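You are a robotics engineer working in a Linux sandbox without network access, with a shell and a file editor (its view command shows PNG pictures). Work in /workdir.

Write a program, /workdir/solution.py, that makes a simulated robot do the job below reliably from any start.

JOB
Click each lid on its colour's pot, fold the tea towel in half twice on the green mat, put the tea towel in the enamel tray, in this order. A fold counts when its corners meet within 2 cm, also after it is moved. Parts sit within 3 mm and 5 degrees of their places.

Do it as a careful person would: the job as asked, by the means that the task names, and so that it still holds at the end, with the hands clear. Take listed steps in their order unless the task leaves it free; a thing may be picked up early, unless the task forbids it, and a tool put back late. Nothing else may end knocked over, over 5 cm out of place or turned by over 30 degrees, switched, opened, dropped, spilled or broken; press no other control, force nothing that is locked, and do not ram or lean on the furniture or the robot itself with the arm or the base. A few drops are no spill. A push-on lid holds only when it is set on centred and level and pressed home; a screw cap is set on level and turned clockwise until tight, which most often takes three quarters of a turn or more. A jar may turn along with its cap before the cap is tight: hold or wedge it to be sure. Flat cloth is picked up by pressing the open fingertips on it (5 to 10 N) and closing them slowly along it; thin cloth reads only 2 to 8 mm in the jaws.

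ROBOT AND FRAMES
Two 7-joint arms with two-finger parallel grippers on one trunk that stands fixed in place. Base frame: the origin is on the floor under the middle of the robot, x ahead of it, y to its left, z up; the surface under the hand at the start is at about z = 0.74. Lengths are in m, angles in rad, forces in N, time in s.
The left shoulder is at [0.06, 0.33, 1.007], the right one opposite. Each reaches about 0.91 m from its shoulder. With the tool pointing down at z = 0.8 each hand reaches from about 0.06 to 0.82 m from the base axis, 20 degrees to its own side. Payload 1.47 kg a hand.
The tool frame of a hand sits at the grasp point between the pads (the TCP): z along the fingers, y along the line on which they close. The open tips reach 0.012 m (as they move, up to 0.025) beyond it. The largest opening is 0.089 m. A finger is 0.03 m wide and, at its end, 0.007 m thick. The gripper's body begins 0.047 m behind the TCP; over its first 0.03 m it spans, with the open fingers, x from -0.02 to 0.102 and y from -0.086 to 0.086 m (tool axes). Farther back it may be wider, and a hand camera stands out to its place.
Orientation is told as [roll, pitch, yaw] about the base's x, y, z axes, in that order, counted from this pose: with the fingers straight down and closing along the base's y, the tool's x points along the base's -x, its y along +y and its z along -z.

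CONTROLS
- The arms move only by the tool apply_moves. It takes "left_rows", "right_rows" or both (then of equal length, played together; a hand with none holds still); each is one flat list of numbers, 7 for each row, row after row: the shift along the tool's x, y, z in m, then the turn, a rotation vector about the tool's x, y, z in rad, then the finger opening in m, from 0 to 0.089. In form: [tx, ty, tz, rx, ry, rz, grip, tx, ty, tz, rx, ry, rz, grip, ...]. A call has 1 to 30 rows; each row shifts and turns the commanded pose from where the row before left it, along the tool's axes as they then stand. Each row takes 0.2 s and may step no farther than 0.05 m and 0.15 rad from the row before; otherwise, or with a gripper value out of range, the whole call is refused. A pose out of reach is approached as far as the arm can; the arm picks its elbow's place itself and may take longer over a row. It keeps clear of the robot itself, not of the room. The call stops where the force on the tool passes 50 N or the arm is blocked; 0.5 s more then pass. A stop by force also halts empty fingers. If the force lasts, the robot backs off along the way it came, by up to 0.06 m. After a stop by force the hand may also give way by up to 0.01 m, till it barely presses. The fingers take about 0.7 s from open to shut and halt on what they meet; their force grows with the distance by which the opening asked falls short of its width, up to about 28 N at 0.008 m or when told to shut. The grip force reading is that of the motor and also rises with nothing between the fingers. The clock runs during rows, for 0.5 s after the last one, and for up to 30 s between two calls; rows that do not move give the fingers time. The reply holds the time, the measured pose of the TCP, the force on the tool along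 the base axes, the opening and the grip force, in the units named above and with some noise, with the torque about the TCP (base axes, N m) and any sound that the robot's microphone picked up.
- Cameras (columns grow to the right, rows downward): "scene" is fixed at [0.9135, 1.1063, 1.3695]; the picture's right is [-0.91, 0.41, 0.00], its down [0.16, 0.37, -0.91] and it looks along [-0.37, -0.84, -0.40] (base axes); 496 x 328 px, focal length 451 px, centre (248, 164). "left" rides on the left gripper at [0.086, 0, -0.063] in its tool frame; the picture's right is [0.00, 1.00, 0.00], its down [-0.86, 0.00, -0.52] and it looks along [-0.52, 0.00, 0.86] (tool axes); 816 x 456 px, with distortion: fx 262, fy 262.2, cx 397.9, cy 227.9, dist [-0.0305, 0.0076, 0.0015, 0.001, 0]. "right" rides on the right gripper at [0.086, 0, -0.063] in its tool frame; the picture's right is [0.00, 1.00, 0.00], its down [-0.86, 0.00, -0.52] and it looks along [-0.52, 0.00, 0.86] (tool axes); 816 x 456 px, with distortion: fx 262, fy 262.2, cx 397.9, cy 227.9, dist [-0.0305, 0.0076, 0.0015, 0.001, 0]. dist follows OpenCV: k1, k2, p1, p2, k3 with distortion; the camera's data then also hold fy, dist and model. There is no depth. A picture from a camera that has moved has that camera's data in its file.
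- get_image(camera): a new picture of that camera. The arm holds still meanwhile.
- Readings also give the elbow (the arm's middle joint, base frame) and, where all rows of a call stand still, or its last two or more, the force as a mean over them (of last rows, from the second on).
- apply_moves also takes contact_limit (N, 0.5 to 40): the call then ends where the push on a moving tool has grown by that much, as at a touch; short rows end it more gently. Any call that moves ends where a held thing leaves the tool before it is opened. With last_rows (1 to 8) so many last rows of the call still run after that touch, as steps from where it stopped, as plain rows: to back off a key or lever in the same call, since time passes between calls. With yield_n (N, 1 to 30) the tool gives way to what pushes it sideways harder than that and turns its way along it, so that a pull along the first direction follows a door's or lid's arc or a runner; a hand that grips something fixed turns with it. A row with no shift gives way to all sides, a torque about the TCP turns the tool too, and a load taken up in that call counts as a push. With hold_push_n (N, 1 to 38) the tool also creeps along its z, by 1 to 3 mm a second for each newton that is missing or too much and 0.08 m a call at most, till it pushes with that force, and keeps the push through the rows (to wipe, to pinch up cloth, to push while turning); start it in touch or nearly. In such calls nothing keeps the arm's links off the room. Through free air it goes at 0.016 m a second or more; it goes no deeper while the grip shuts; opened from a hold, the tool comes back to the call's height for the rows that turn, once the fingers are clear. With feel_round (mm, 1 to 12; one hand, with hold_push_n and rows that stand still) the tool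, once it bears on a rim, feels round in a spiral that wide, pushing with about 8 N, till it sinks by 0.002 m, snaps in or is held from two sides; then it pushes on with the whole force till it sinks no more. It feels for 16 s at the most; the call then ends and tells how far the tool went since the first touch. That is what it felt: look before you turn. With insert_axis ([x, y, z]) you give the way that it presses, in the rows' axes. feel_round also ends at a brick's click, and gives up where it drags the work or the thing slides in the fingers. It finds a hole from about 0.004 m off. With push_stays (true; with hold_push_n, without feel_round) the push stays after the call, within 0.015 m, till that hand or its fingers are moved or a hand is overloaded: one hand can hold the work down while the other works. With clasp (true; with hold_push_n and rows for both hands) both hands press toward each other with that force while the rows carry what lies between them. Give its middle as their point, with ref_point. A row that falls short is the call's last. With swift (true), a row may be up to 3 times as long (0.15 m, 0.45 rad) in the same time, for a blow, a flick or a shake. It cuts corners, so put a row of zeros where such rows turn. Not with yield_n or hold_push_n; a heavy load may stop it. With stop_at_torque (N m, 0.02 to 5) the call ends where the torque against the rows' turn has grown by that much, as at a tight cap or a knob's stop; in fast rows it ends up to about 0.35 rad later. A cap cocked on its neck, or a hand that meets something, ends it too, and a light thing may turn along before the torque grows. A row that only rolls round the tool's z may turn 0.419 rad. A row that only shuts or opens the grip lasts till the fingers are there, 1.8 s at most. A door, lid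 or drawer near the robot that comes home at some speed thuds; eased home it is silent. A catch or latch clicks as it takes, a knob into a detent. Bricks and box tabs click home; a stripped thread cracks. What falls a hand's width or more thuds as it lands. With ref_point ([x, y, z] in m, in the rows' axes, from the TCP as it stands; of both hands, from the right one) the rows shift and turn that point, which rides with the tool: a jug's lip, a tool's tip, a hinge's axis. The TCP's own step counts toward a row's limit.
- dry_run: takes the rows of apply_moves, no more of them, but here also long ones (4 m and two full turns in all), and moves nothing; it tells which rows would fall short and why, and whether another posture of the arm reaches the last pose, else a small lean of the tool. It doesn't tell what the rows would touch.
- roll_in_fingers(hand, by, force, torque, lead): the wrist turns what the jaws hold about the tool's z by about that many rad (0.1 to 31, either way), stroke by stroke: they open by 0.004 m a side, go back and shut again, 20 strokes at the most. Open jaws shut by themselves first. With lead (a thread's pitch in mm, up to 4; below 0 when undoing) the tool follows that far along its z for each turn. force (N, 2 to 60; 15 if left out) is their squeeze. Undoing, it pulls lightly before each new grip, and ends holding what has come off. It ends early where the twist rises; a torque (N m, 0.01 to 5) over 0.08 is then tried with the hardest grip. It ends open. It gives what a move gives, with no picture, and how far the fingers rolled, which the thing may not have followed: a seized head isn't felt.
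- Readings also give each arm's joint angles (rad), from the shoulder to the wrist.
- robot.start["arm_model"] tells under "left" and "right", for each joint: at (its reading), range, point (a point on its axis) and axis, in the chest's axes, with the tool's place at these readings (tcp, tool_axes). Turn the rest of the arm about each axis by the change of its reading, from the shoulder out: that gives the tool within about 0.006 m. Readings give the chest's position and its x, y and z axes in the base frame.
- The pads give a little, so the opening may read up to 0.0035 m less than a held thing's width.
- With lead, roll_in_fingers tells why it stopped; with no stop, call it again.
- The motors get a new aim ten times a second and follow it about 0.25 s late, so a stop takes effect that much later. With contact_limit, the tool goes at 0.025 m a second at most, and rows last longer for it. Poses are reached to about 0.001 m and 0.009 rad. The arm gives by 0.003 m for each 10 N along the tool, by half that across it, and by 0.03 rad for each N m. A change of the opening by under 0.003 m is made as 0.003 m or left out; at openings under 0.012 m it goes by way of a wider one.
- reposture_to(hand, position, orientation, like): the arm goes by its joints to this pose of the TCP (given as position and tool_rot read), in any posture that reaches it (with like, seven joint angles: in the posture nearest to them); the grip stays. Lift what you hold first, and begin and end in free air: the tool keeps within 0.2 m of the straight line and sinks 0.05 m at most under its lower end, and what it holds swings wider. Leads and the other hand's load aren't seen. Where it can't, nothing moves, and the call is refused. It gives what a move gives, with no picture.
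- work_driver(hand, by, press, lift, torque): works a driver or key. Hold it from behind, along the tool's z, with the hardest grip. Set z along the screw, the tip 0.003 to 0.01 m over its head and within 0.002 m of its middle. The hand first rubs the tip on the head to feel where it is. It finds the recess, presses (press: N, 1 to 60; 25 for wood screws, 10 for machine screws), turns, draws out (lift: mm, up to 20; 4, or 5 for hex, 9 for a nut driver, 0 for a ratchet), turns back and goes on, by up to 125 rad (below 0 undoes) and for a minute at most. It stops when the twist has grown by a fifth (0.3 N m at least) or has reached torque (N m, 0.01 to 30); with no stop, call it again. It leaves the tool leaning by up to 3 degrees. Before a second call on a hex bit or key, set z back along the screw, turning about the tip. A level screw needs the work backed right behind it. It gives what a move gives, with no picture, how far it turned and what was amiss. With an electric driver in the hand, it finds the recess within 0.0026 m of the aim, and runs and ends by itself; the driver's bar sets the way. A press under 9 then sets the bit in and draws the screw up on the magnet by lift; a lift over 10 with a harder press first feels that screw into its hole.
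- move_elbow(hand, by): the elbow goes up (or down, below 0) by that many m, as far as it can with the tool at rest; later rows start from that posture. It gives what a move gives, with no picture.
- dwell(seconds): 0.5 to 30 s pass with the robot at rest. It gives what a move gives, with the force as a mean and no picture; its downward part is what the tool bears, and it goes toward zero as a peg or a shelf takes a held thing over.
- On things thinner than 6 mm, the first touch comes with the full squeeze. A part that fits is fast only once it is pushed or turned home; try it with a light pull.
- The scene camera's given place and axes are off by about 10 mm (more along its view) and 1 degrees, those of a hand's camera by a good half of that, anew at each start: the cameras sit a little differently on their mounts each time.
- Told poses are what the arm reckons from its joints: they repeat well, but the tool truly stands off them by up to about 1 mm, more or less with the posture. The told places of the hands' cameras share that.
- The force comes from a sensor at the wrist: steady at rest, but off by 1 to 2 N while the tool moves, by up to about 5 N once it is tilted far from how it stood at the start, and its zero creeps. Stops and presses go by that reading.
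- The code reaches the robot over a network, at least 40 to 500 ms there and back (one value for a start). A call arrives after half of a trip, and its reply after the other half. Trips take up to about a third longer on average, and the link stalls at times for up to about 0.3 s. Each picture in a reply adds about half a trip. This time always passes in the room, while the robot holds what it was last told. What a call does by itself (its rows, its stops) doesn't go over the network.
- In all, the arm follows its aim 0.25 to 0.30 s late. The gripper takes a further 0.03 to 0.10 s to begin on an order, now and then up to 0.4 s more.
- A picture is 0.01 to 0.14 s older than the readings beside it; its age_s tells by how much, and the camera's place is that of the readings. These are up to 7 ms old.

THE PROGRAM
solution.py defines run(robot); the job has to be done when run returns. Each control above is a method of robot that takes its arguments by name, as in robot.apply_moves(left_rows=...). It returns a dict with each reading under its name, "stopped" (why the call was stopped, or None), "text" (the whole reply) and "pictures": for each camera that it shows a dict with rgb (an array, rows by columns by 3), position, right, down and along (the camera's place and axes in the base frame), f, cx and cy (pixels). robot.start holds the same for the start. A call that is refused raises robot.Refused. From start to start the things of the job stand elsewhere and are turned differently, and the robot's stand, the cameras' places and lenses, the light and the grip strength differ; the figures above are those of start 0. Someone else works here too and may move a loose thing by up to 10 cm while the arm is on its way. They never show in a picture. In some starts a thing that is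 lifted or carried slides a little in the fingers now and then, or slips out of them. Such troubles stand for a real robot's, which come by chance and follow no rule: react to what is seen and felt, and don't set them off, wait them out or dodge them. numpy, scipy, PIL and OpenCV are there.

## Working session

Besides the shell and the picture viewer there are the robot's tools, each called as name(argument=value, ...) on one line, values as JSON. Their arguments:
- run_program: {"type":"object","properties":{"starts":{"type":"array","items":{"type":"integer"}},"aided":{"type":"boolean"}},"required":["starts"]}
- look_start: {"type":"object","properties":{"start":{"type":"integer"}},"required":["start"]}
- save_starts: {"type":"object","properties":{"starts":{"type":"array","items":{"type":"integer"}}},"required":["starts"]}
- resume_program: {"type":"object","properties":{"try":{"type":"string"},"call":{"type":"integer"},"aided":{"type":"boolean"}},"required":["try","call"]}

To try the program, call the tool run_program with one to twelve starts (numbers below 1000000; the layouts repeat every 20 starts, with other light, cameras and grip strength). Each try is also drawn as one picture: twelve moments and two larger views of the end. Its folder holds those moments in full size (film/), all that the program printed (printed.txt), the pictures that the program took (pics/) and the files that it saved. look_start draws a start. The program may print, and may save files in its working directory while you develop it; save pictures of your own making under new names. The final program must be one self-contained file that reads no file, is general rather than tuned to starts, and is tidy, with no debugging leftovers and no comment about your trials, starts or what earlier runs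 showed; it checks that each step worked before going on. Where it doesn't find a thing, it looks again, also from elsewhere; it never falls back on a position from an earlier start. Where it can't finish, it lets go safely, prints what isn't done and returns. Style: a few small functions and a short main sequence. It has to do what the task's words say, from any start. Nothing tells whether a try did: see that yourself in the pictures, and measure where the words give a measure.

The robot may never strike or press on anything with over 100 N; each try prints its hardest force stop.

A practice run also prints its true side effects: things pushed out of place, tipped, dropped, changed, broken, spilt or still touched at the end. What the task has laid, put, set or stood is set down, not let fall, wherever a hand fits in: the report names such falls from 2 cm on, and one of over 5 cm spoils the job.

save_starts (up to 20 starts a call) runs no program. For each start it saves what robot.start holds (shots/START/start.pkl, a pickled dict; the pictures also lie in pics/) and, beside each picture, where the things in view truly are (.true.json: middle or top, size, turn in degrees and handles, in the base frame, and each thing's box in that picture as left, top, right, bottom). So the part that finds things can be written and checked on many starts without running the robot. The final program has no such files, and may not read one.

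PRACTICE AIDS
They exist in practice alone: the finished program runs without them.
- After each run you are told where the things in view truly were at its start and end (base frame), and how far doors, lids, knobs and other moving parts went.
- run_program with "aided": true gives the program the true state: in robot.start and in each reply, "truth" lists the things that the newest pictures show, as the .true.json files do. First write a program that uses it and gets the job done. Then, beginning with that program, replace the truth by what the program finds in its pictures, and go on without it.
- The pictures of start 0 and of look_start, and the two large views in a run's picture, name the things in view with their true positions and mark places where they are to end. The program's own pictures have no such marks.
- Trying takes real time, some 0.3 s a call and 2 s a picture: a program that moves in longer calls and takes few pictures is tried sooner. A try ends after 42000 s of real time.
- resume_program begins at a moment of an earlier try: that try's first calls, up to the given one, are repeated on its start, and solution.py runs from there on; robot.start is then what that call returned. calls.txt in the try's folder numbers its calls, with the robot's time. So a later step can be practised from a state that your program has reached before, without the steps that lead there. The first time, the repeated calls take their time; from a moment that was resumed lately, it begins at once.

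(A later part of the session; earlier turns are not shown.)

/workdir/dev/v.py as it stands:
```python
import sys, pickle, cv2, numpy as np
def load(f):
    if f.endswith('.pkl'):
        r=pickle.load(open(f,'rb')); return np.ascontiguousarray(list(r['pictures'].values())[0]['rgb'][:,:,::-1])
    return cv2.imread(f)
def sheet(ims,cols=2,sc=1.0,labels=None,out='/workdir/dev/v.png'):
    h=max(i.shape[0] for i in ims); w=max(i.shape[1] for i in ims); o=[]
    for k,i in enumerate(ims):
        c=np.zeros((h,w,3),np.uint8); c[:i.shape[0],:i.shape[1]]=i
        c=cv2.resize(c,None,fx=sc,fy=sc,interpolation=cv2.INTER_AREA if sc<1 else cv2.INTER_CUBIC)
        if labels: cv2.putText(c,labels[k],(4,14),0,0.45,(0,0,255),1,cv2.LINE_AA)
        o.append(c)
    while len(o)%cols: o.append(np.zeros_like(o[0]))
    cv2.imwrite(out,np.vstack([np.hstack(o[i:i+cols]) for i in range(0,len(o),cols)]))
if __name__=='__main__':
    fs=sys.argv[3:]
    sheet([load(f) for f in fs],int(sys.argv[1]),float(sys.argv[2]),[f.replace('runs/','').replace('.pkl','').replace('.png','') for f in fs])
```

```bash
cd /workdir; cut -c1-200 runs/073_start17/log.txt | grep -v shot; python3 dev/v.py 4 0.6 runs/073_start17/shot0*.pkl
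```

```text
L start x [-6, 2, 8, -3] y [-2, 3, 5, -6] z [3, 13, 17, 1] max 22 at [353, -150] gaps [0.0888, 0.0848]
  #1 t=228.5 real 1 r [0.3662, -0.1698, 0.9012] [0.01, 0.35, -3.14] F[-0.4, -0.3, -0.7] gap 0.0848 0.1   D[5, 7, 13, 22, 21, 15] Z[3, 13, 17, 1]
L end [426, -147] -1.5943643530953782 0.16059967420930799
  #3 t=231.4 real 2 r [0.4228, -0.2463, 0.8231] [0.0, 0.0, 3.12] F[0.3, -0.2, -0.2] gap 0.0848 0.0   D[5, 7, 13, 22, 21, 15] Z[3, 13, 17, 1]
  #4 t=233.8 real 4 r [0.4244, -0.2481, 0.7611] [-0.0, -0.0, 3.12] F[0.3, 0.1, 0.0] gap 0.0848 0.0   D[5, 7, 13, 22, 21, 15] Z[3, 13, 17, 1]
  #5 t=235.9 real 10 r [0.4256, -0.2476, 0.7571] [-0.0, 0.0, 3.12] F[-1.6, -0.7, 5.4] gap 0.0856 1.7 {'hold_push_n': 5}  D[6, 7, 13, 21, 21, 15] Z[3, 13, 17, 1]
  #6 t=241.5 real 31 r [0.4625, -0.5176, 0.7569] [0.0, 0.0, -1.57] F[-0.4, 1.9, 5.8] gap 0.0856 2.1 {'hold_push_n': 5}  D[5, 7, 17, 24, 23, 18] Z[-3, 12, 16, -4]
L TURNED x [2, -3, -4, 6] y [-6, 1, 7, -2] z [-3, 12, 16, -4] max 24 at [367, -590] gaps [0.0888, 0.0856]
  #7 t=243.9 real 5 r [0.3201, -0.5188, 0.9] [-0.0, 0.35, 3.14] F[-0.2, -0.3, -0.6] gap 0.0848 0.0   D[5, 7, 17, 24, 24, 18] Z[-5, 11, 16, -5]
L end [362, -512] -0.0021292440654034966 0.15733239828188827 -0.5947
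L look x [2, -3, -4, 6] y [-5, 1, 7, -1] z [-5, 11, 16, -5] max 25 at [367, -590] gaps [0.0888, 0.0848]
  #9 t=246.5 real 1 r [0.3863, -0.6037, 0.8463] [-0.75, -0.0, -3.14] F[-0.5, -0.2, 0.3] gap 0.0748 0.0   D[5, 7, 17, 24, 24, 18] Z[-5, 11, 16, -5]
  #10 t=248.7 real 2 r [0.3862, -0.5592, 0.7493] [-0.75, -0.0, -3.14] F[-0.3, -0.5, 0.5] gap 0.0748 0.1   D[5, 7, 17, 24, 24, 18] Z[-5, 11, 16, -5]
  #12 t=251.0 real 5 r [0.387, -0.5588, 0.7805] [-0.75, 0.0, -3.14] F[-0.5, -0.4, 0.5] gap 0.0748 0.0   D[6, 7, 10, 18, 17, 12] Z[25, 26, 27, 20]
  #13 t=253.7 real 12 r [0.387, -0.5883, 0.7668] [-0.76, -0.0, 3.14] F[-0.1, 1.2, 6.4] gap 0.0053 27.7   D[7, 5, 8, 13, 12, 10] Z[29, 26, 25, 24]
L CLAMPED x [4, -4, -7, 7] y [-3, 0, 4, 1] z [29, 26, 25, 24] max 13 at [370, -588] gaps [0.0888, 0.0053]
  #15 t=256.9 real 15 r [0.4261, -0.5136, 0.9545] [-0.63, -0.41, 2.65] F[-0.3, -0.2, -0.4] gap 0.0043 27.8   D[6, 4, 7, 12, 11, 10] Z[222, 222, 221, 216]
L lift x [2, -3, -4, 4] y [-5, 1, 5, -3] z [222, 222, 221, 216] max 12 at [413, -506] gaps [0.0888, 0.0043]
  #17 t=261.8 real 22 r [0.4533, -0.0376, 1.0322] [0.0, -0.85, 1.56] F[-0.1, -0.9, 0.1] gap 0.0043 28.3   D[6, 4, 8, 10, 12, 8] Z[303, 305, 304, 298]
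L hang x [-1, 1, 2, -2] y [-6, 2, 6, -2] z [303, 305, 304, 298] max 12 at [452, -27] gaps [0.0888, 0.0043]
  #19 t=265.3 real 16 l [0.4483, 0.0974, 1.1028] [0.0, -0.72, -1.57] F[-0.2, 0.5, 0.1] gap 0.0600 0.0   D[6, 4, 8, 10, 12, 8] Z[303, 305, 304, 298]
  #21 t=267.5 real 8 l [0.4501, 0.0492, 1.0503] [0.0, -0.72, -1.57] F[-0.4, 0.6, 0.2] gap 0.0600 0.1   D[6, 4, 8, 10, 12, 8] Z[303, 305, 304, 298]
  #23 t=270.5 real 12 l [0.4496, 0.0159, 1.0128] [-0.0, -0.72, -1.57] F[-0.2, 0.6, 0.0] gap 0.0600 0.1   D[6, 4, 8, 10, 12, 8] Z[303, 305, 304, 298]
L at it x [-1, 0, 1, -1] y [-6, 2, 6, -2] z [303, 305, 304, 298] max 12 at [453, -27] gaps [0.06, 0.0043]
  #25 t=278.9 real 45 l [0.4514, 0.0203, 1.0151] [0.0, -0.72, -1.57] F[2.4, 0.7, 0.1] gap 0.0048 8.1   D[6, 4, 7, 9, 11, 7] Z[303, 305, 304, 298]
L BOTH x [-1, 0, 1, -1] y [-6, 1, 5, -2] z [303, 305, 304, 298] max 11 at [452, -26] gaps [0.0048, 0.0043]
  #27 t=281.4 real 11 r [0.4537, -0.0378, 1.0327] [0.0, -0.85, 1.57] F[-0.3, -0.5, 0.5] gap 0.0204 0.1   D[6, 5, 8, 15, 13, 11] Z[300, 303, 303, 294]
  #28 t=283.7 real 11 r [0.4496, -0.0803, 1.0697] [0.0, -0.85, 1.57] F[-0.3, -0.6, 0.7] gap 0.0204 0.0   D[6, 6, 19, 26, 23, 21] Z[297, 303, 303, 291]
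L given x [-10, 8, 13, -10] y [0, -2, 2, 0] z [297, 303, 303, 291] max 26 at [439, -26] gaps [0.0048, 0.0204]
  #30 t=286.4 real 12 r [0.3502, -0.4698, 1.0512] [-0.0, 0.0, 3.14] F[0.3, -0.1, 0.0] gap 0.0204 0.0   D[6, 5, 19, 25, 23, 21] Z[297, 303, 303, 291]
  #31 t=289.9 real 21 l [0.4703, 0.1634, 1.0377] [0.0, -0.0, 3.14] F[-0.3, -0.5, 0.2] gap 0.0048 8.0   D[13, 8, 10, 25, 18, 18] Z[284, 288, 290, 283]
L over x [-6, 0, 5, 2] y [2, -5, -11, 13] z [284, 288, 290, 283] max 25 at [419, 152] gaps [0.0048, 0.0204]
  #33 t=292.7 real 11 l [0.4709, 0.2203, 0.9304] [0.3, 0.0, -3.14] F[-0.1, 0.1, 0.2] gap 0.0048 7.5   D[8, 7, 10, 19, 18, 13] Z[178, 184, 188, 176]
L touch x [-6, -1, 4, 3] y [4, -3, -8, 7] z [178, 184, 188, 176] max 19 at [418, 208] gaps [0.0048, 0.0204]
  #35 t=295.7 real 18 l [0.471, 0.3421, 0.8232] [0.6, -0.0, -3.14] F[-0.5, 0.4, 0.4] gap 0.0048 7.6   D[9, 7, 21, 27, 28, 21] Z[66, 81, 86, 65]
L in x [-5, -2, 2, 5] y [9, -6, -10, 7] z [66, 81, 86, 65] max 28 at [418, 335] gaps [0.0048, 0.0204]
  #37 t=298.2 real 11 l [0.4707, 0.3657, 0.7897] [0.6, -0.0, 3.14] F[-0.2, 0.4, 0.3] gap 0.0048 8.1   D[11, 8, 22, 33, 30, 27] Z[32, 48, 53, 29]
L down x [-5, -2, 2, 6] y [9, -7, -12, 11] z [32, 48, 53, 29] max 33 at [419, 360] gaps [0.0048, 0.0204]
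  #39 t=300.4 real 7 l [0.4711, 0.3661, 0.7892] [0.6, 0.0, 3.14] F[-0.4, 0.7, 0.2] gap 0.0161 0.1   D[8, 7, 11, 21, 18, 15] Z[28, 38, 44, 25]
  #40 t=303.0 real 7 l [0.4717, 0.412, 0.8331] [0.6, -0.0, 3.14] F[-0.5, 0.6, 0.1] gap 0.0161 0.1   D[7, 6, 7, 14, 13, 10] Z[17, 24, 29, 15]
L OFF x [-4, -2, 2, 4] y [1, 0, -2, 1] z [17, 24, 29, 15] max 14 at [418, 374] gaps [0.0161, 0.0204]
  #42 t=305.6 real 2 l [0.4476, 0.3031, 0.896] [0.0, 0.45, -3.14] F[-0.2, -0.5, 0.3] gap 0.0161 0.1   D[7, 6, 7, 14, 13, 10] Z[17, 24, 29, 15]
L END x [-4, -2, 2, 4] y [1, 0, -2, 1] z [17, 24, 29, 15] max 14 at [418, 374] gaps [0.0161, 0.0204]
```

View /workdir/dev/v.png

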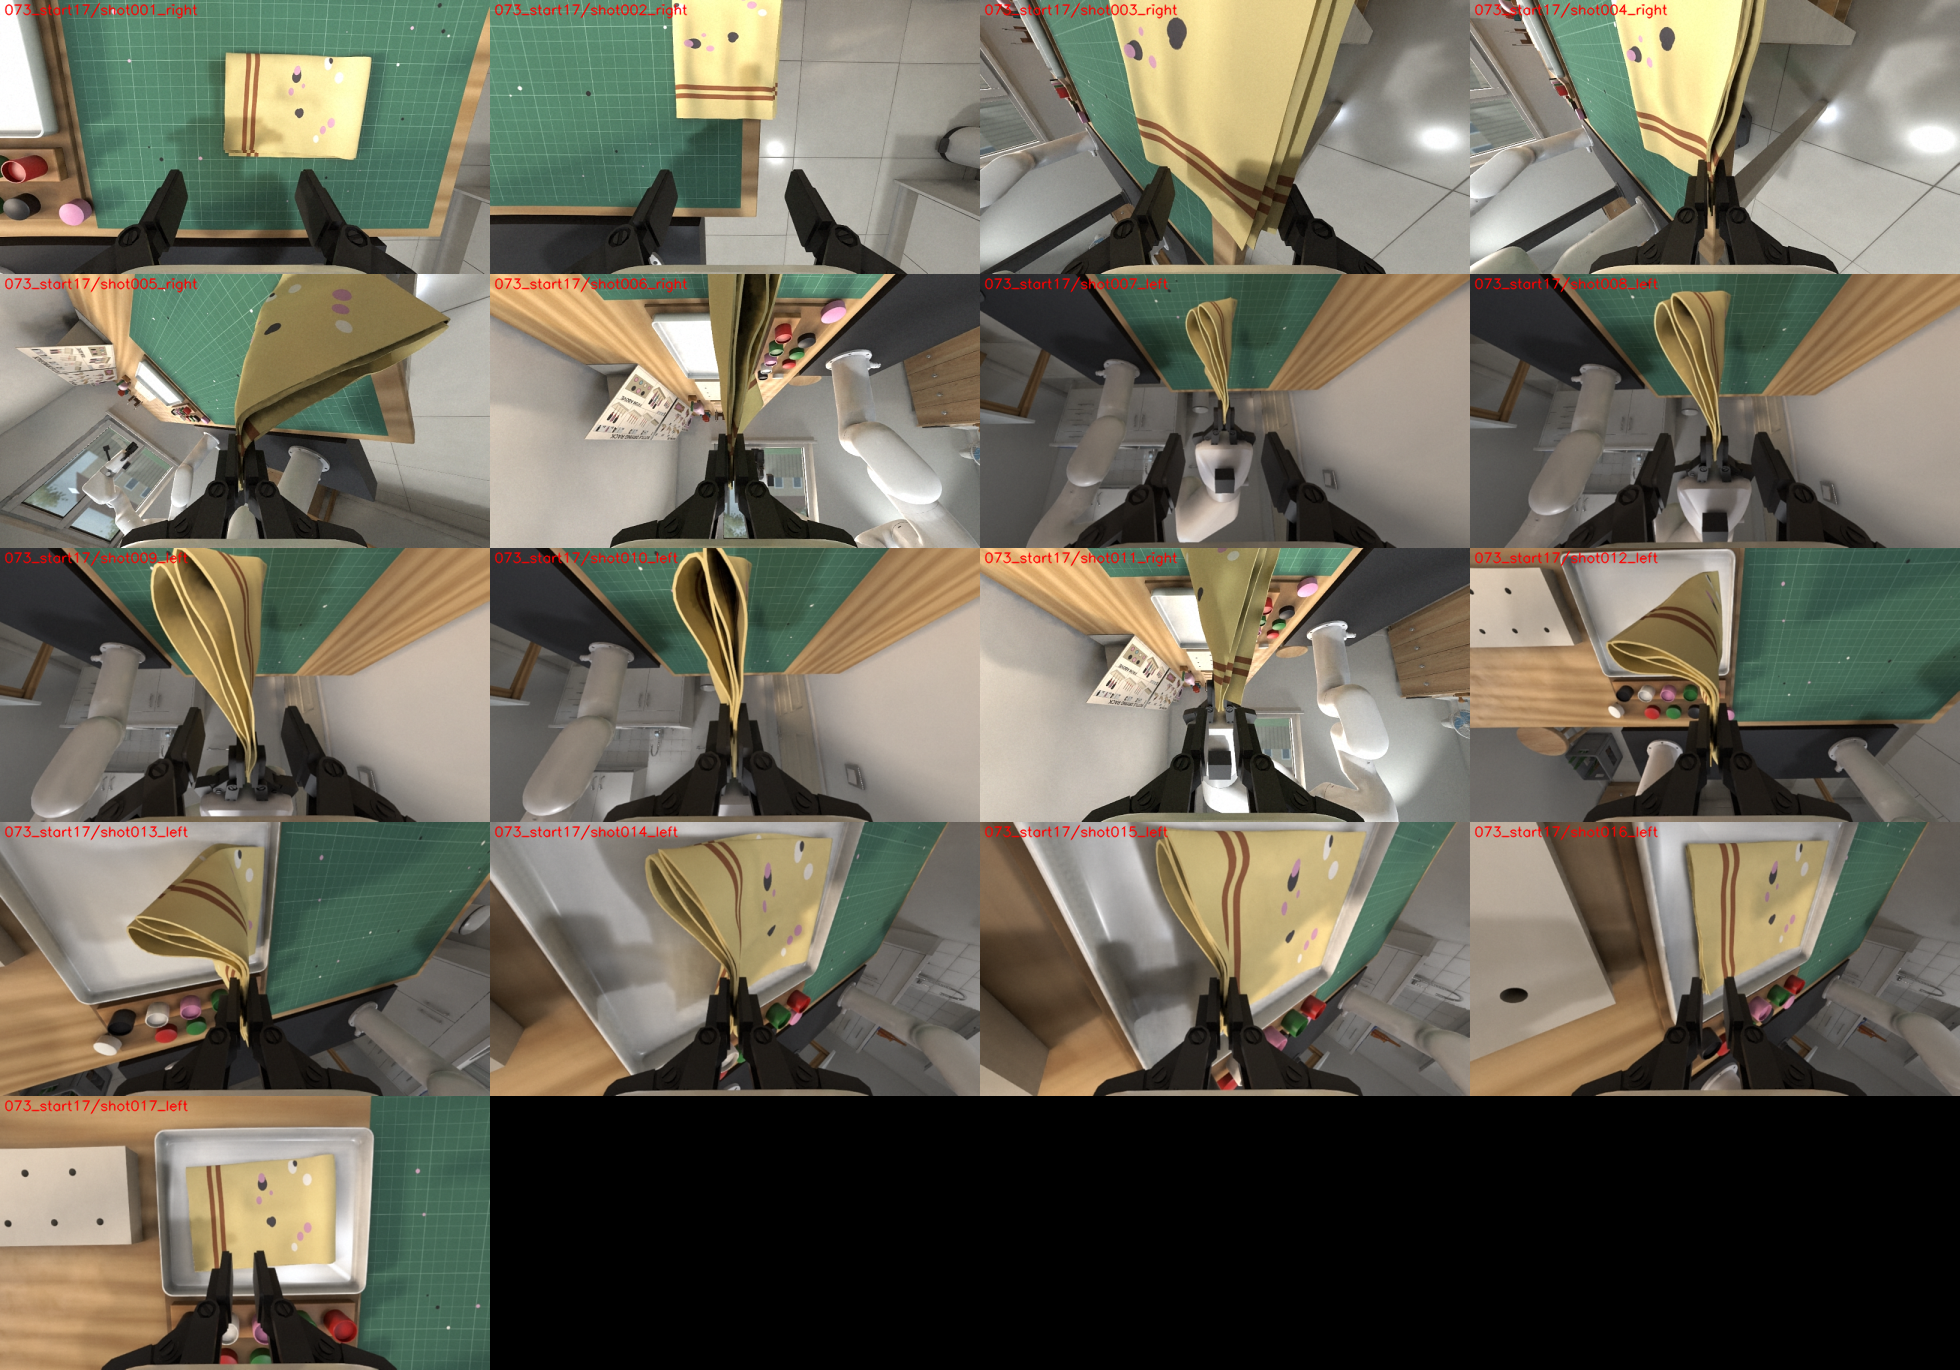

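```bash
cd /workdir; cp -r src dev/src_073; cat dev/m_lids.py dev/l0.py dev/p0.py; grep -h "heard" runs/059_*/log.txt | sed 's/.*heard/heard/' | sort | uniq -c; grep -n -A8 "> press_lid" runs/059_start112/log.txt | cut -c1-190 | head -50
```

```text
def run(robot):
    rig = Rig(robot); LIDLOG[0] = True
    survey(rig)
    click_lids(rig)
    pots, lids = look_for_set(rig, [])
    log('TRAY', find_tray(look_down(rig, rig.mat + [0.05, 0.49], 0.36)))
import sys,glob,pickle,time,os; sys.path.insert(0,'/workdir/dev')
import numpy as np
for f in sorted(glob.glob('/workdir/src/[0-6]_*.py')): exec(compile(open(f).read(),f,'exec'))
np.set_printoptions(precision=2,suppress=True,linewidth=220,sign=' ')
class R0:
    def __init__(s,st): s.start=st
def load(d,n,ncal):
    s=int(d.split('start')[1]); st=pickle.load(open(f'/workdir/shots/{s}/start.pkl','rb'))
    rig=Rig(R0(st)); V=[(h,st['pictures'][h]) for h in HANDS]; TT=[]
    for f in sorted(glob.glob(f'/workdir/runs/{d}/shot*.pkl'))[:n]:
        r=pickle.load(open(f,'rb')); h=f.split('_')[-1][:-4]
        if h=='scene': continue
        V.append((h,r['pictures'][h])); TT+=r['truth']
    cf=f'/tmp/cal_{d}_{ncal}.pkl'
    if os.path.exists(cf): rig.mount,rig.cast,rig.mat=pickle.load(open(cf,'rb'))
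    else:
        calibrate(rig,[(h,View(p,np.zeros(6),0)) for h,p in V[:ncal+2]]); pickle.dump((rig.mount,rig.cast,rig.mat),open(cf,'wb'))
    V=[(h,View(p,rig.mount[h],rig.cast[h])) for h,p in V]
    mat=np.array([t for t in TT if t['name']=='green mat'][0]['top'])
    L={tuple(t['centre']):t['tilt'] for t in TT if t['name']=='pot lid'}
    L=dict(zip(('pink','black','green','red','white'),sorted(L.items(),key=lambda a:a[0][1])))
    P={c:mat[:2]+[-0.115,0.49+k*0.056] for c,k in zip(('pink','black','green','red','white'),(0,2,-1,-2,1))}
    return rig,V,mat,L,P
exec(open('/workdir/dev/l0.py').read())
import re
from v import sheet
def rig_of(rundir):
    L = open('/workdir/runs/%s/log.txt' % rundir).read(); x = np.array(re.findall(r'\nmat \[([^\]]*)\]', L)[-1].split(), float)
    m = re.findall(r"\ncast .*?\[(.*?)\].*?\[(.*?)\]", L)
    cast = dict(zip(HANDS, [np.array(c.split(','), float) for c in m[-1]])) if m else {'left': np.array([0.04, -0.02]), 'right': np.array([0.0, 0.0])}
    return {'left': x[:6], 'right': x[6:12]}, cast, x[12:14]
def shot(d, n, base=None):
    f = glob.glob('/workdir/runs/%s/shot%03d_*.pkl' % (d, n))[0]; h = f.split('_')[-1][:-4]
    r = pickle.load(open(f, 'rb')); mount, cast, mat = rig_of(base or d)
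    T = [x for x in r.get('truth') or [] if x['name'] == 'tea towel']
    return View(r['pictures'][h], mount[h], cast[h]), (np.array(T[0]['own_corners']) if T else None)
def plan(view, centre, half, z, cell=0.0005, marks=()):
    cells = grid(np.array(centre) - half, np.array(centre) + half, cell)
    im = view.read(view.rgb, cells, z)[::-1, ::-1, ::-1].clip(0, 255).astype(np.uint8).copy()
    for p, col in marks:
        i = (np.array(centre) + half - p[:2]) / cell
        cv2.circle(im, (int(round(i[1])), int(round(i[0]))), 2, col, -1)
    return im
COL = [(0, 0, 255), (255, 0, 0), (255, 255, 0), (255, 0, 255)]   # c0 red, c1 blue, c2 cyan, c3 magenta
     30 heard: snap 
77:> press_lid [0.3841, 0.3799], 0
78-  #37 t=44.5 real 3 l [0.3839, 0.3798, 0.8356] [-0.0, 0.0, -1.58] F[-0.1, 0.1, 0.1] gap 0.0196 0.1   
79-  #38 t=45.4 real 2 l [0.3839, 0.3798, 0.8263] [0.0, 0.0, -1.58] F[-0.4, 0.0, 0.6] gap 0.0196 0.1   
80-  #39 t=47.7 real 10 l [0.3853, 0.3796, 0.822] [0.0, 0.0, -1.58] F[-6.1, -1.3, 19.8] gap 0.0208 3.2 {'hold_push_n': 20}  
81-  #40 t=48.6 real 5 l [0.3855, 0.3797, 0.822] [0.0, 0.0, -1.58] F[-5.9, -1.2, 19.6] gap 0.0208 3.0   
82-  #41 t=49.5 real 4 l [0.3849, 0.3799, 0.8225] [0.0, -0.0, -1.58] F[-0.1, -0.5, 8.7] gap 0.0196 0.1   heard: snap 
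83-  #42 t=51.8 real 12 l [0.3872, 0.3799, 0.8221] [0.0, 0.0, -1.58] F[-8.2, -2.7, 38.3] gap 0.0188 4.5 {'hold_push_n': 38}  
84-< press_lid True
85-> look_closely red, (0.0175, 0.0260, 0.7760), [0.3842, 0.1564]
--
128:> press_lid [0.3844, 0.157], 1
129-  #64 t=79.2 real 3 l [0.3839, 0.1576, 0.836] [-0.0, -0.0, -1.62] F[0.1, -0.2, 0.1] gap 0.0196 0.1   
130-  #65 t=80.1 real 3 l [0.3844, 0.1561, 0.8266] [-0.0, -0.0, -1.62] F[0.1, -0.2, 0.1] gap 0.0196 0.0   
131-  #66 t=82.4 real 12 l [0.3874, 0.1556, 0.8208] [0.0, 0.0, -1.62] F[-3.6, 3.4, 21.5] gap 0.0204 1.3 {'hold_push_n': 20}  heard: snap 
132-< press_lid True
133-> look_closely green, (0.0175, 0.0260, 0.7760), [0.3762, 0.2164]
134-  #67 t=83.5 real 4 l [0.3732, 0.1502, 0.8546] [0.0, 0.24, -1.57] F[-0.7, 0.0, 0.0] gap 0.0196 0.0   
135-  #68 shot023_left [0.31, 0.1, 0.754] t19 [0.385, 0.158, 0.788] t0 [0.385, 0.27, 0.769] t0 [0.266, 0.275, 0.754] t19 [0.386, 0.382, 0.789] t0 [0.277, 0.426, 0.754] t17
136-> fit_round green, (0.0175, 0.0260, 0.7760), [0.3762, 0.2164, 0.776, 0.0, 0.0], [0.02, 0.02, 0.005, 0.0, 0.0]
--
200:> press_lid [0.3846, 0.2126], 2
201-  #100 t=128.1 real 4 l [0.3842, 0.2133, 0.8363] [0.0, -0.0, -1.58] F[0.0, -0.2, -0.1] gap 0.0196 0.1   
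202-  #101 t=129.0 real 3 l [0.3848, 0.2126, 0.8261] [-0.01, 0.01, -1.58] F[-0.1, 0.2, 0.1] gap 0.0196 0.1   
203-  #102 t=132.1 real 16 l [0.3882, 0.2117, 0.8209] [0.0, 0.0, -1.58] F[-0.6, 1.6, 15.8] gap 0.0180 0.1 {'hold_push_n': 20}  heard: snap 
204-< press_lid True
205-> look_closely pink, (0.0175, 0.0260, 0.7760), [0.3862, 0.2704]
206-  #103 t=133.7 real 6 l [0.3837, 0.2033, 0.8545] [-0.01, 0.25, -1.58] F[-0.1, 0.2, 0.4] gap 0.0196 0.1   
207-  #104 shot031_left [0.31, 0.1, 0.754] t19 [0.385, 0.158, 0.788] t0 [0.385, 0.214, 0.788] t0 [0.385, 0.27, 0.769] t0 [0.386, 0.382, 0.789] t0 [0.277, 0.426, 0.754] t17
208-> fit_round pink, (0.0175, 0.0260, 0.7760), [0.3862, 0.2704, 0.776, 0.0, 0.0], [0.02, 0.02, 0.005, 0.0, 0.0]
--
308:> press_lid [0.385, 0.3242], 3
309-  #154 t=200.2 real 4 l [0.385, 0.3243, 0.8354] [0.0, 0.0, -1.59] F[0.0, 0.1, -0.3] gap 0.0196 0.1   
310-  #155 t=201.0 real 3 l [0.3843, 0.3243, 0.8265] [-0.0, 0.0, -1.59] F[0.2, -0.1, 0.1] gap 0.0196 0.1   
311-  #156 t=203.9 real 13 l [0.3882, 0.3242, 0.8209] [0.01, 0.0, -1.58] F[-2.9, -0.1, 20.7] gap 0.0212 1.6 {'hold_push_n': 20}  heard: snap 
312-< press_lid True
313-> look_closely pink, (0.0175, 0.0260, 0.7760), [0.3842, 0.2704]
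314-  #157 t=205.9 real 8 l [0.3815, 0.2036, 0.8538] [-0.01, 0.25, -1.58] F[-0.1, -0.1, 0.4] gap 0.0196 0.0   
315-  #158 shot044_left [0.329, 0.035, 0.748] t0 [0.385, 0.158, 0.788] t0 [0.385, 0.214, 0.788] t0 [0.385, 0.27, 0.769] t0 [0.385, 0.326, 0.788] t0 [0.385, 0.382, 0.789] t0
316-> fit_round pink, (0.0175, 0.0260, 0.7760), [0.3842, 0.2704, 0.776, 0.0, 0.0], [0.02, 0.02, 0.005, 0.0, 0.0]
--
344:> press_lid [0.3842, 0.2689], 4
345-  #172 t=227.5 real 4 l [0.3845, 0.2662, 0.8356] [0.0, 0.0, -1.58] F[0.1, 0.2, -0.2] gap 0.0196 0.0   
346-  #173 t=228.4 real 3 l [0.3839, 0.2698, 0.8272] [-0.0, -0.0, -1.58] F[0.0, -0.1, -0.2] gap 0.0196 0.1   
347-  #174 t=230.7 real 11 l [0.3877, 0.2694, 0.821] [0.0, 0.0, -1.58] F[-3.5, 1.7, 20.4] gap 0.0204 1.4 {'hold_push_n': 20}  heard: snap 
348-< press_lid True
349-> look_for_set ()
350-  #175 t=232.1 real 5 l [0.3452, 0.3194, 0.9965] [-0.0, 0.44, -1.57] F[0.2, -0.2, -0.2] gap 0.0196 0.0   
351-  #176 shot047_left [0.385, 0.158, 0.788] t0 [0.385, 0.214, 0.788] t0 [0.386, 0.27, 0.788] t0 [0.386, 0.27, 0.769] t0 [0.386, 0.326, 0.788] t0 [0.386, 0.382, 0.789] t0
352-  #177 t=234.7 real 8 l [0.3491, 0.1699, 1.0054] [-0.0, 0.45, -1.57] F[-0.1, 0.0, 0.0] gap 0.0196 0.1   
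```

```bash
cd /workdir; wc -l src/*; cat src/0_head.py src/1_arms.py
```

```text
   42 src/0_head.py
  122 src/1_arms.py
  148 src/2_sight.py
  108 src/3_round_sight.py
  128 src/4_towel_sight.py
  173 src/5_lids.py
  233 src/6_towel.py
  954 total
"""Clicks the lids on their pots, folds the tea towel twice on the mat and lays it in the tray."""
from collections import namedtuple

import cv2
import numpy as np
from numpy.linalg import norm
from scipy.optimize import least_squares, linear_sum_assignment
from scipy.spatial.transform import Rotation as Rot

PI = np.pi
TABLE = 0.74
MAT_HALF = np.array([0.25, 0.32])
SIDE = {'left': 1, 'right': -1}
HANDS = tuple(SIDE)
OPEN = 0.089


class Unfinished(Exception):
    """A step that could not be done."""


def unit(v):
    v = np.asarray(v, float)
    return v / np.maximum(norm(v, axis=-1, keepdims=True), 1e-9)


def heading(v):
    return np.arctan2(v[1], v[0])


def towards(angle):
    return np.array([np.cos(angle), np.sin(angle)])


def across(v):
    return np.array([-v[1], v[0]])


def bell(error, width):
    return np.exp(-(error / width) ** 2)


# ---------------------------------------------------------------- arms
# A pose is [x, y, z, yaw, lean x, lean y]; the lean swings the fingertips out from straight down.

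def tool_axes(yaw, lean):
    turn = Rot.from_rotvec([lean[1], -lean[0], 0]) * Rot.from_rotvec([0, 0, yaw])
    return turn.as_matrix() @ np.diag([-1.0, 1.0, -1.0])


def from_shoulder(hand, xy):
    return np.asarray(xy[:2]) - [0.06, 0.33 * SIDE[hand]]


def needed_lean(hand, xy, z, way=None):
    """The least lean, outward or else along the line 'way', with which the hand reaches this point."""
    out = from_shoulder(hand, xy)
    way = unit(out) if way is None or abs(way @ unit(out)) < 0.4 else way * np.sign(way @ out)
    for lean in np.arange(0, 1.5, 0.02):
        axis = np.r_[way * np.sin(lean), -np.cos(lean)]
        wrist = np.r_[out, z - 1.007] - 0.247 * axis
        if np.hypot(norm(np.cross(wrist, axis)) - 0.076, wrist @ axis) < 0.635:
            break
    return way * lean


def at(hand, xy, z, yaw, lean=None):
    """The pose whose fingertips stand where those of an upright tool at (xy, z) would."""
    lean = needed_lean(hand, xy, z) if lean is None else lean
    return np.r_[np.r_[xy[:2], z] - 0.024 * (tool_axes(yaw, lean)[:, 2] + [0, 0, 1]), yaw, lean]


def touching(hand, xy, z, yaw, onward=(0, 0)):
    """Like 'at', but with both fingertips level and their lowest edges on the spot, even farther onward."""
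    lean = needed_lean(hand, xy + onward, z, towards(yaw))
    edge = 0.015 * lean / max(norm(lean), 0.1)
    return at(hand, xy + edge, z + 0.015 * np.sin(norm(lean)), yaw, lean)


def camera_over(xy, height, yaw, tip=0.35):
    """The pose that puts the hand's camera that high above a point of the table."""
    lean = -towards(yaw) * tip
    return np.r_[np.r_[xy, TABLE + height] - tool_axes(yaw, lean) @ [0.086, 0, -0.063], yaw, lean]


def yaw_closing_along(hand, angle, xy, later_turn=0.0):
    """The yaw that closes the jaws along this angle and leaves the wrist most room."""
    easiest = heading(from_shoulder(hand, xy)) / 2 + SIDE[hand] * PI - later_turn / 2
    return easiest + (angle - easiest) % PI - PI / 2


def row(a, b, grip):
    first, second = tool_axes(a[3], a[4:]), tool_axes(b[3], b[4:])
    return [*(first.T @ (b[:3] - a[:3])), *Rot.from_matrix(first.T @ second).as_rotvec(), grip]


class Rig:
    """The robot, its latest readings and what is known of the cameras and the mat."""

    def __init__(self, robot):
        self.robot, self.last = robot, robot.start
        self.grip = {hand: OPEN for hand in HANDS}
        self.mount = {hand: np.zeros(6) for hand in HANDS}
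        self.cast = {hand: np.zeros(2) for hand in HANDS}
        self.mat = None
        self.snaps = 0          # how many the microphone has picked up
        self.free_edge = -1     # the towel's edge that was laid down first: -1 near, 1 far

    def pose(self, hand):
        turn = Rot.from_euler('xyz', self.last[hand + '_tool_rot'])
        place, along = self.last[hand + '_position'], turn.apply([0, 0, -1])
        lean = unit(along[:2]) * np.arctan2(norm(along[:2]), -along[2])
        yaw = heading((Rot.from_rotvec([-lean[1], lean[0], 0]) * turn).apply([1, 0, 0]))
        wrist = heading(from_shoulder(hand, place)) + SIDE[hand] * (PI + self.last[hand + '_joint angles'][6])
        return np.r_[place, yaw + 2 * PI * np.round((wrist - yaw) / (2 * PI)), lean]

    def nudged(self, hand, x=0.0, y=0.0, z=0.0):
        """The pose that has the fingertips so far from where they are."""
        pose = self.pose(hand)
        place = pose[:3] + 0.024 * (tool_axes(pose[3], pose[4:])[:, 2] + [0, 0, 1]) + [x, y, z]
        return at(hand, place, place[2], pose[3])

    def gap(self, hand):
        return self.last[hand + '_finger_gap']

    def holds(self, *hands):
        return all(self.grip[hand] < 0.01 and 0.0004 < self.gap(hand) < 0.018 for hand in hands)

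    def play(self, rows, **options):
        """Plays rows for one or both hands; tells whether all of them ran."""
        for k in range(0, max(map(len, rows.values())), 30):
            flat = {hand + '_rows': np.ravel(rows[hand][k:k + 30]).tolist() for hand in rows}
            self.last = self.robot.apply_moves(**flat, **options)
            self.snaps += 'snap' in self.last['text'].partition('heard:')[2]
            if self.last['stopped'] or 'out of reach' in self.last['text']:
                return False
        return True

    def go(self, ways, grip=None, step=0.048, swift=False, **options):
        """Moves hands through poses ({hand: [pose, ...]}), in step with each other."""
        stride, turn = (0.12, 0.38) if swift else (step, 0.138)
        if grip is not None:
            self.grip.update(dict.fromkeys(ways, grip))
        paths = {hand: [self.pose(hand)] for hand in ways}
        for aims in zip(*ways.values()):
            legs = [aim - paths[hand][-1] for hand, aim in zip(ways, aims)]
            count = int(max(max(norm(leg[:3]) / stride, norm(leg[3:]) / turn) for leg in legs)) + 1
            for hand, aim in zip(ways, aims):
                paths[hand] += list(np.linspace(paths[hand][-1], aim, count + 1)[1:])
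        rows = {hand: [row(a, b, self.grip[hand]) for a, b in zip(path, path[1:])] for hand, path in paths.items()}
        done = self.play(rows, **options, **({'swift': True} if swift else {}))
        if 'left the tool' in (self.last['stopped'] or '') and swift:     # open fingers came off what they pressed
            passed = np.argmin(sum(norm(np.array(paths[hand]) - self.pose(hand), axis=1) for hand in ways))
            return self.go({hand: path[passed + 1:] or path[-1:] for hand, path in paths.items()}, swift=True)
        return done

    def fingers(self, hands, gaps):
        self.grip.update(dict.fromkeys(hands, gaps[-1]))
        return self.play({hand: [[0] * 6 + [gap] for gap in gaps] for hand in hands})

    def view(self, hand):
        return View(self.robot.get_image(camera=hand)['pictures'][hand], self.mount[hand], self.cast[hand])
```

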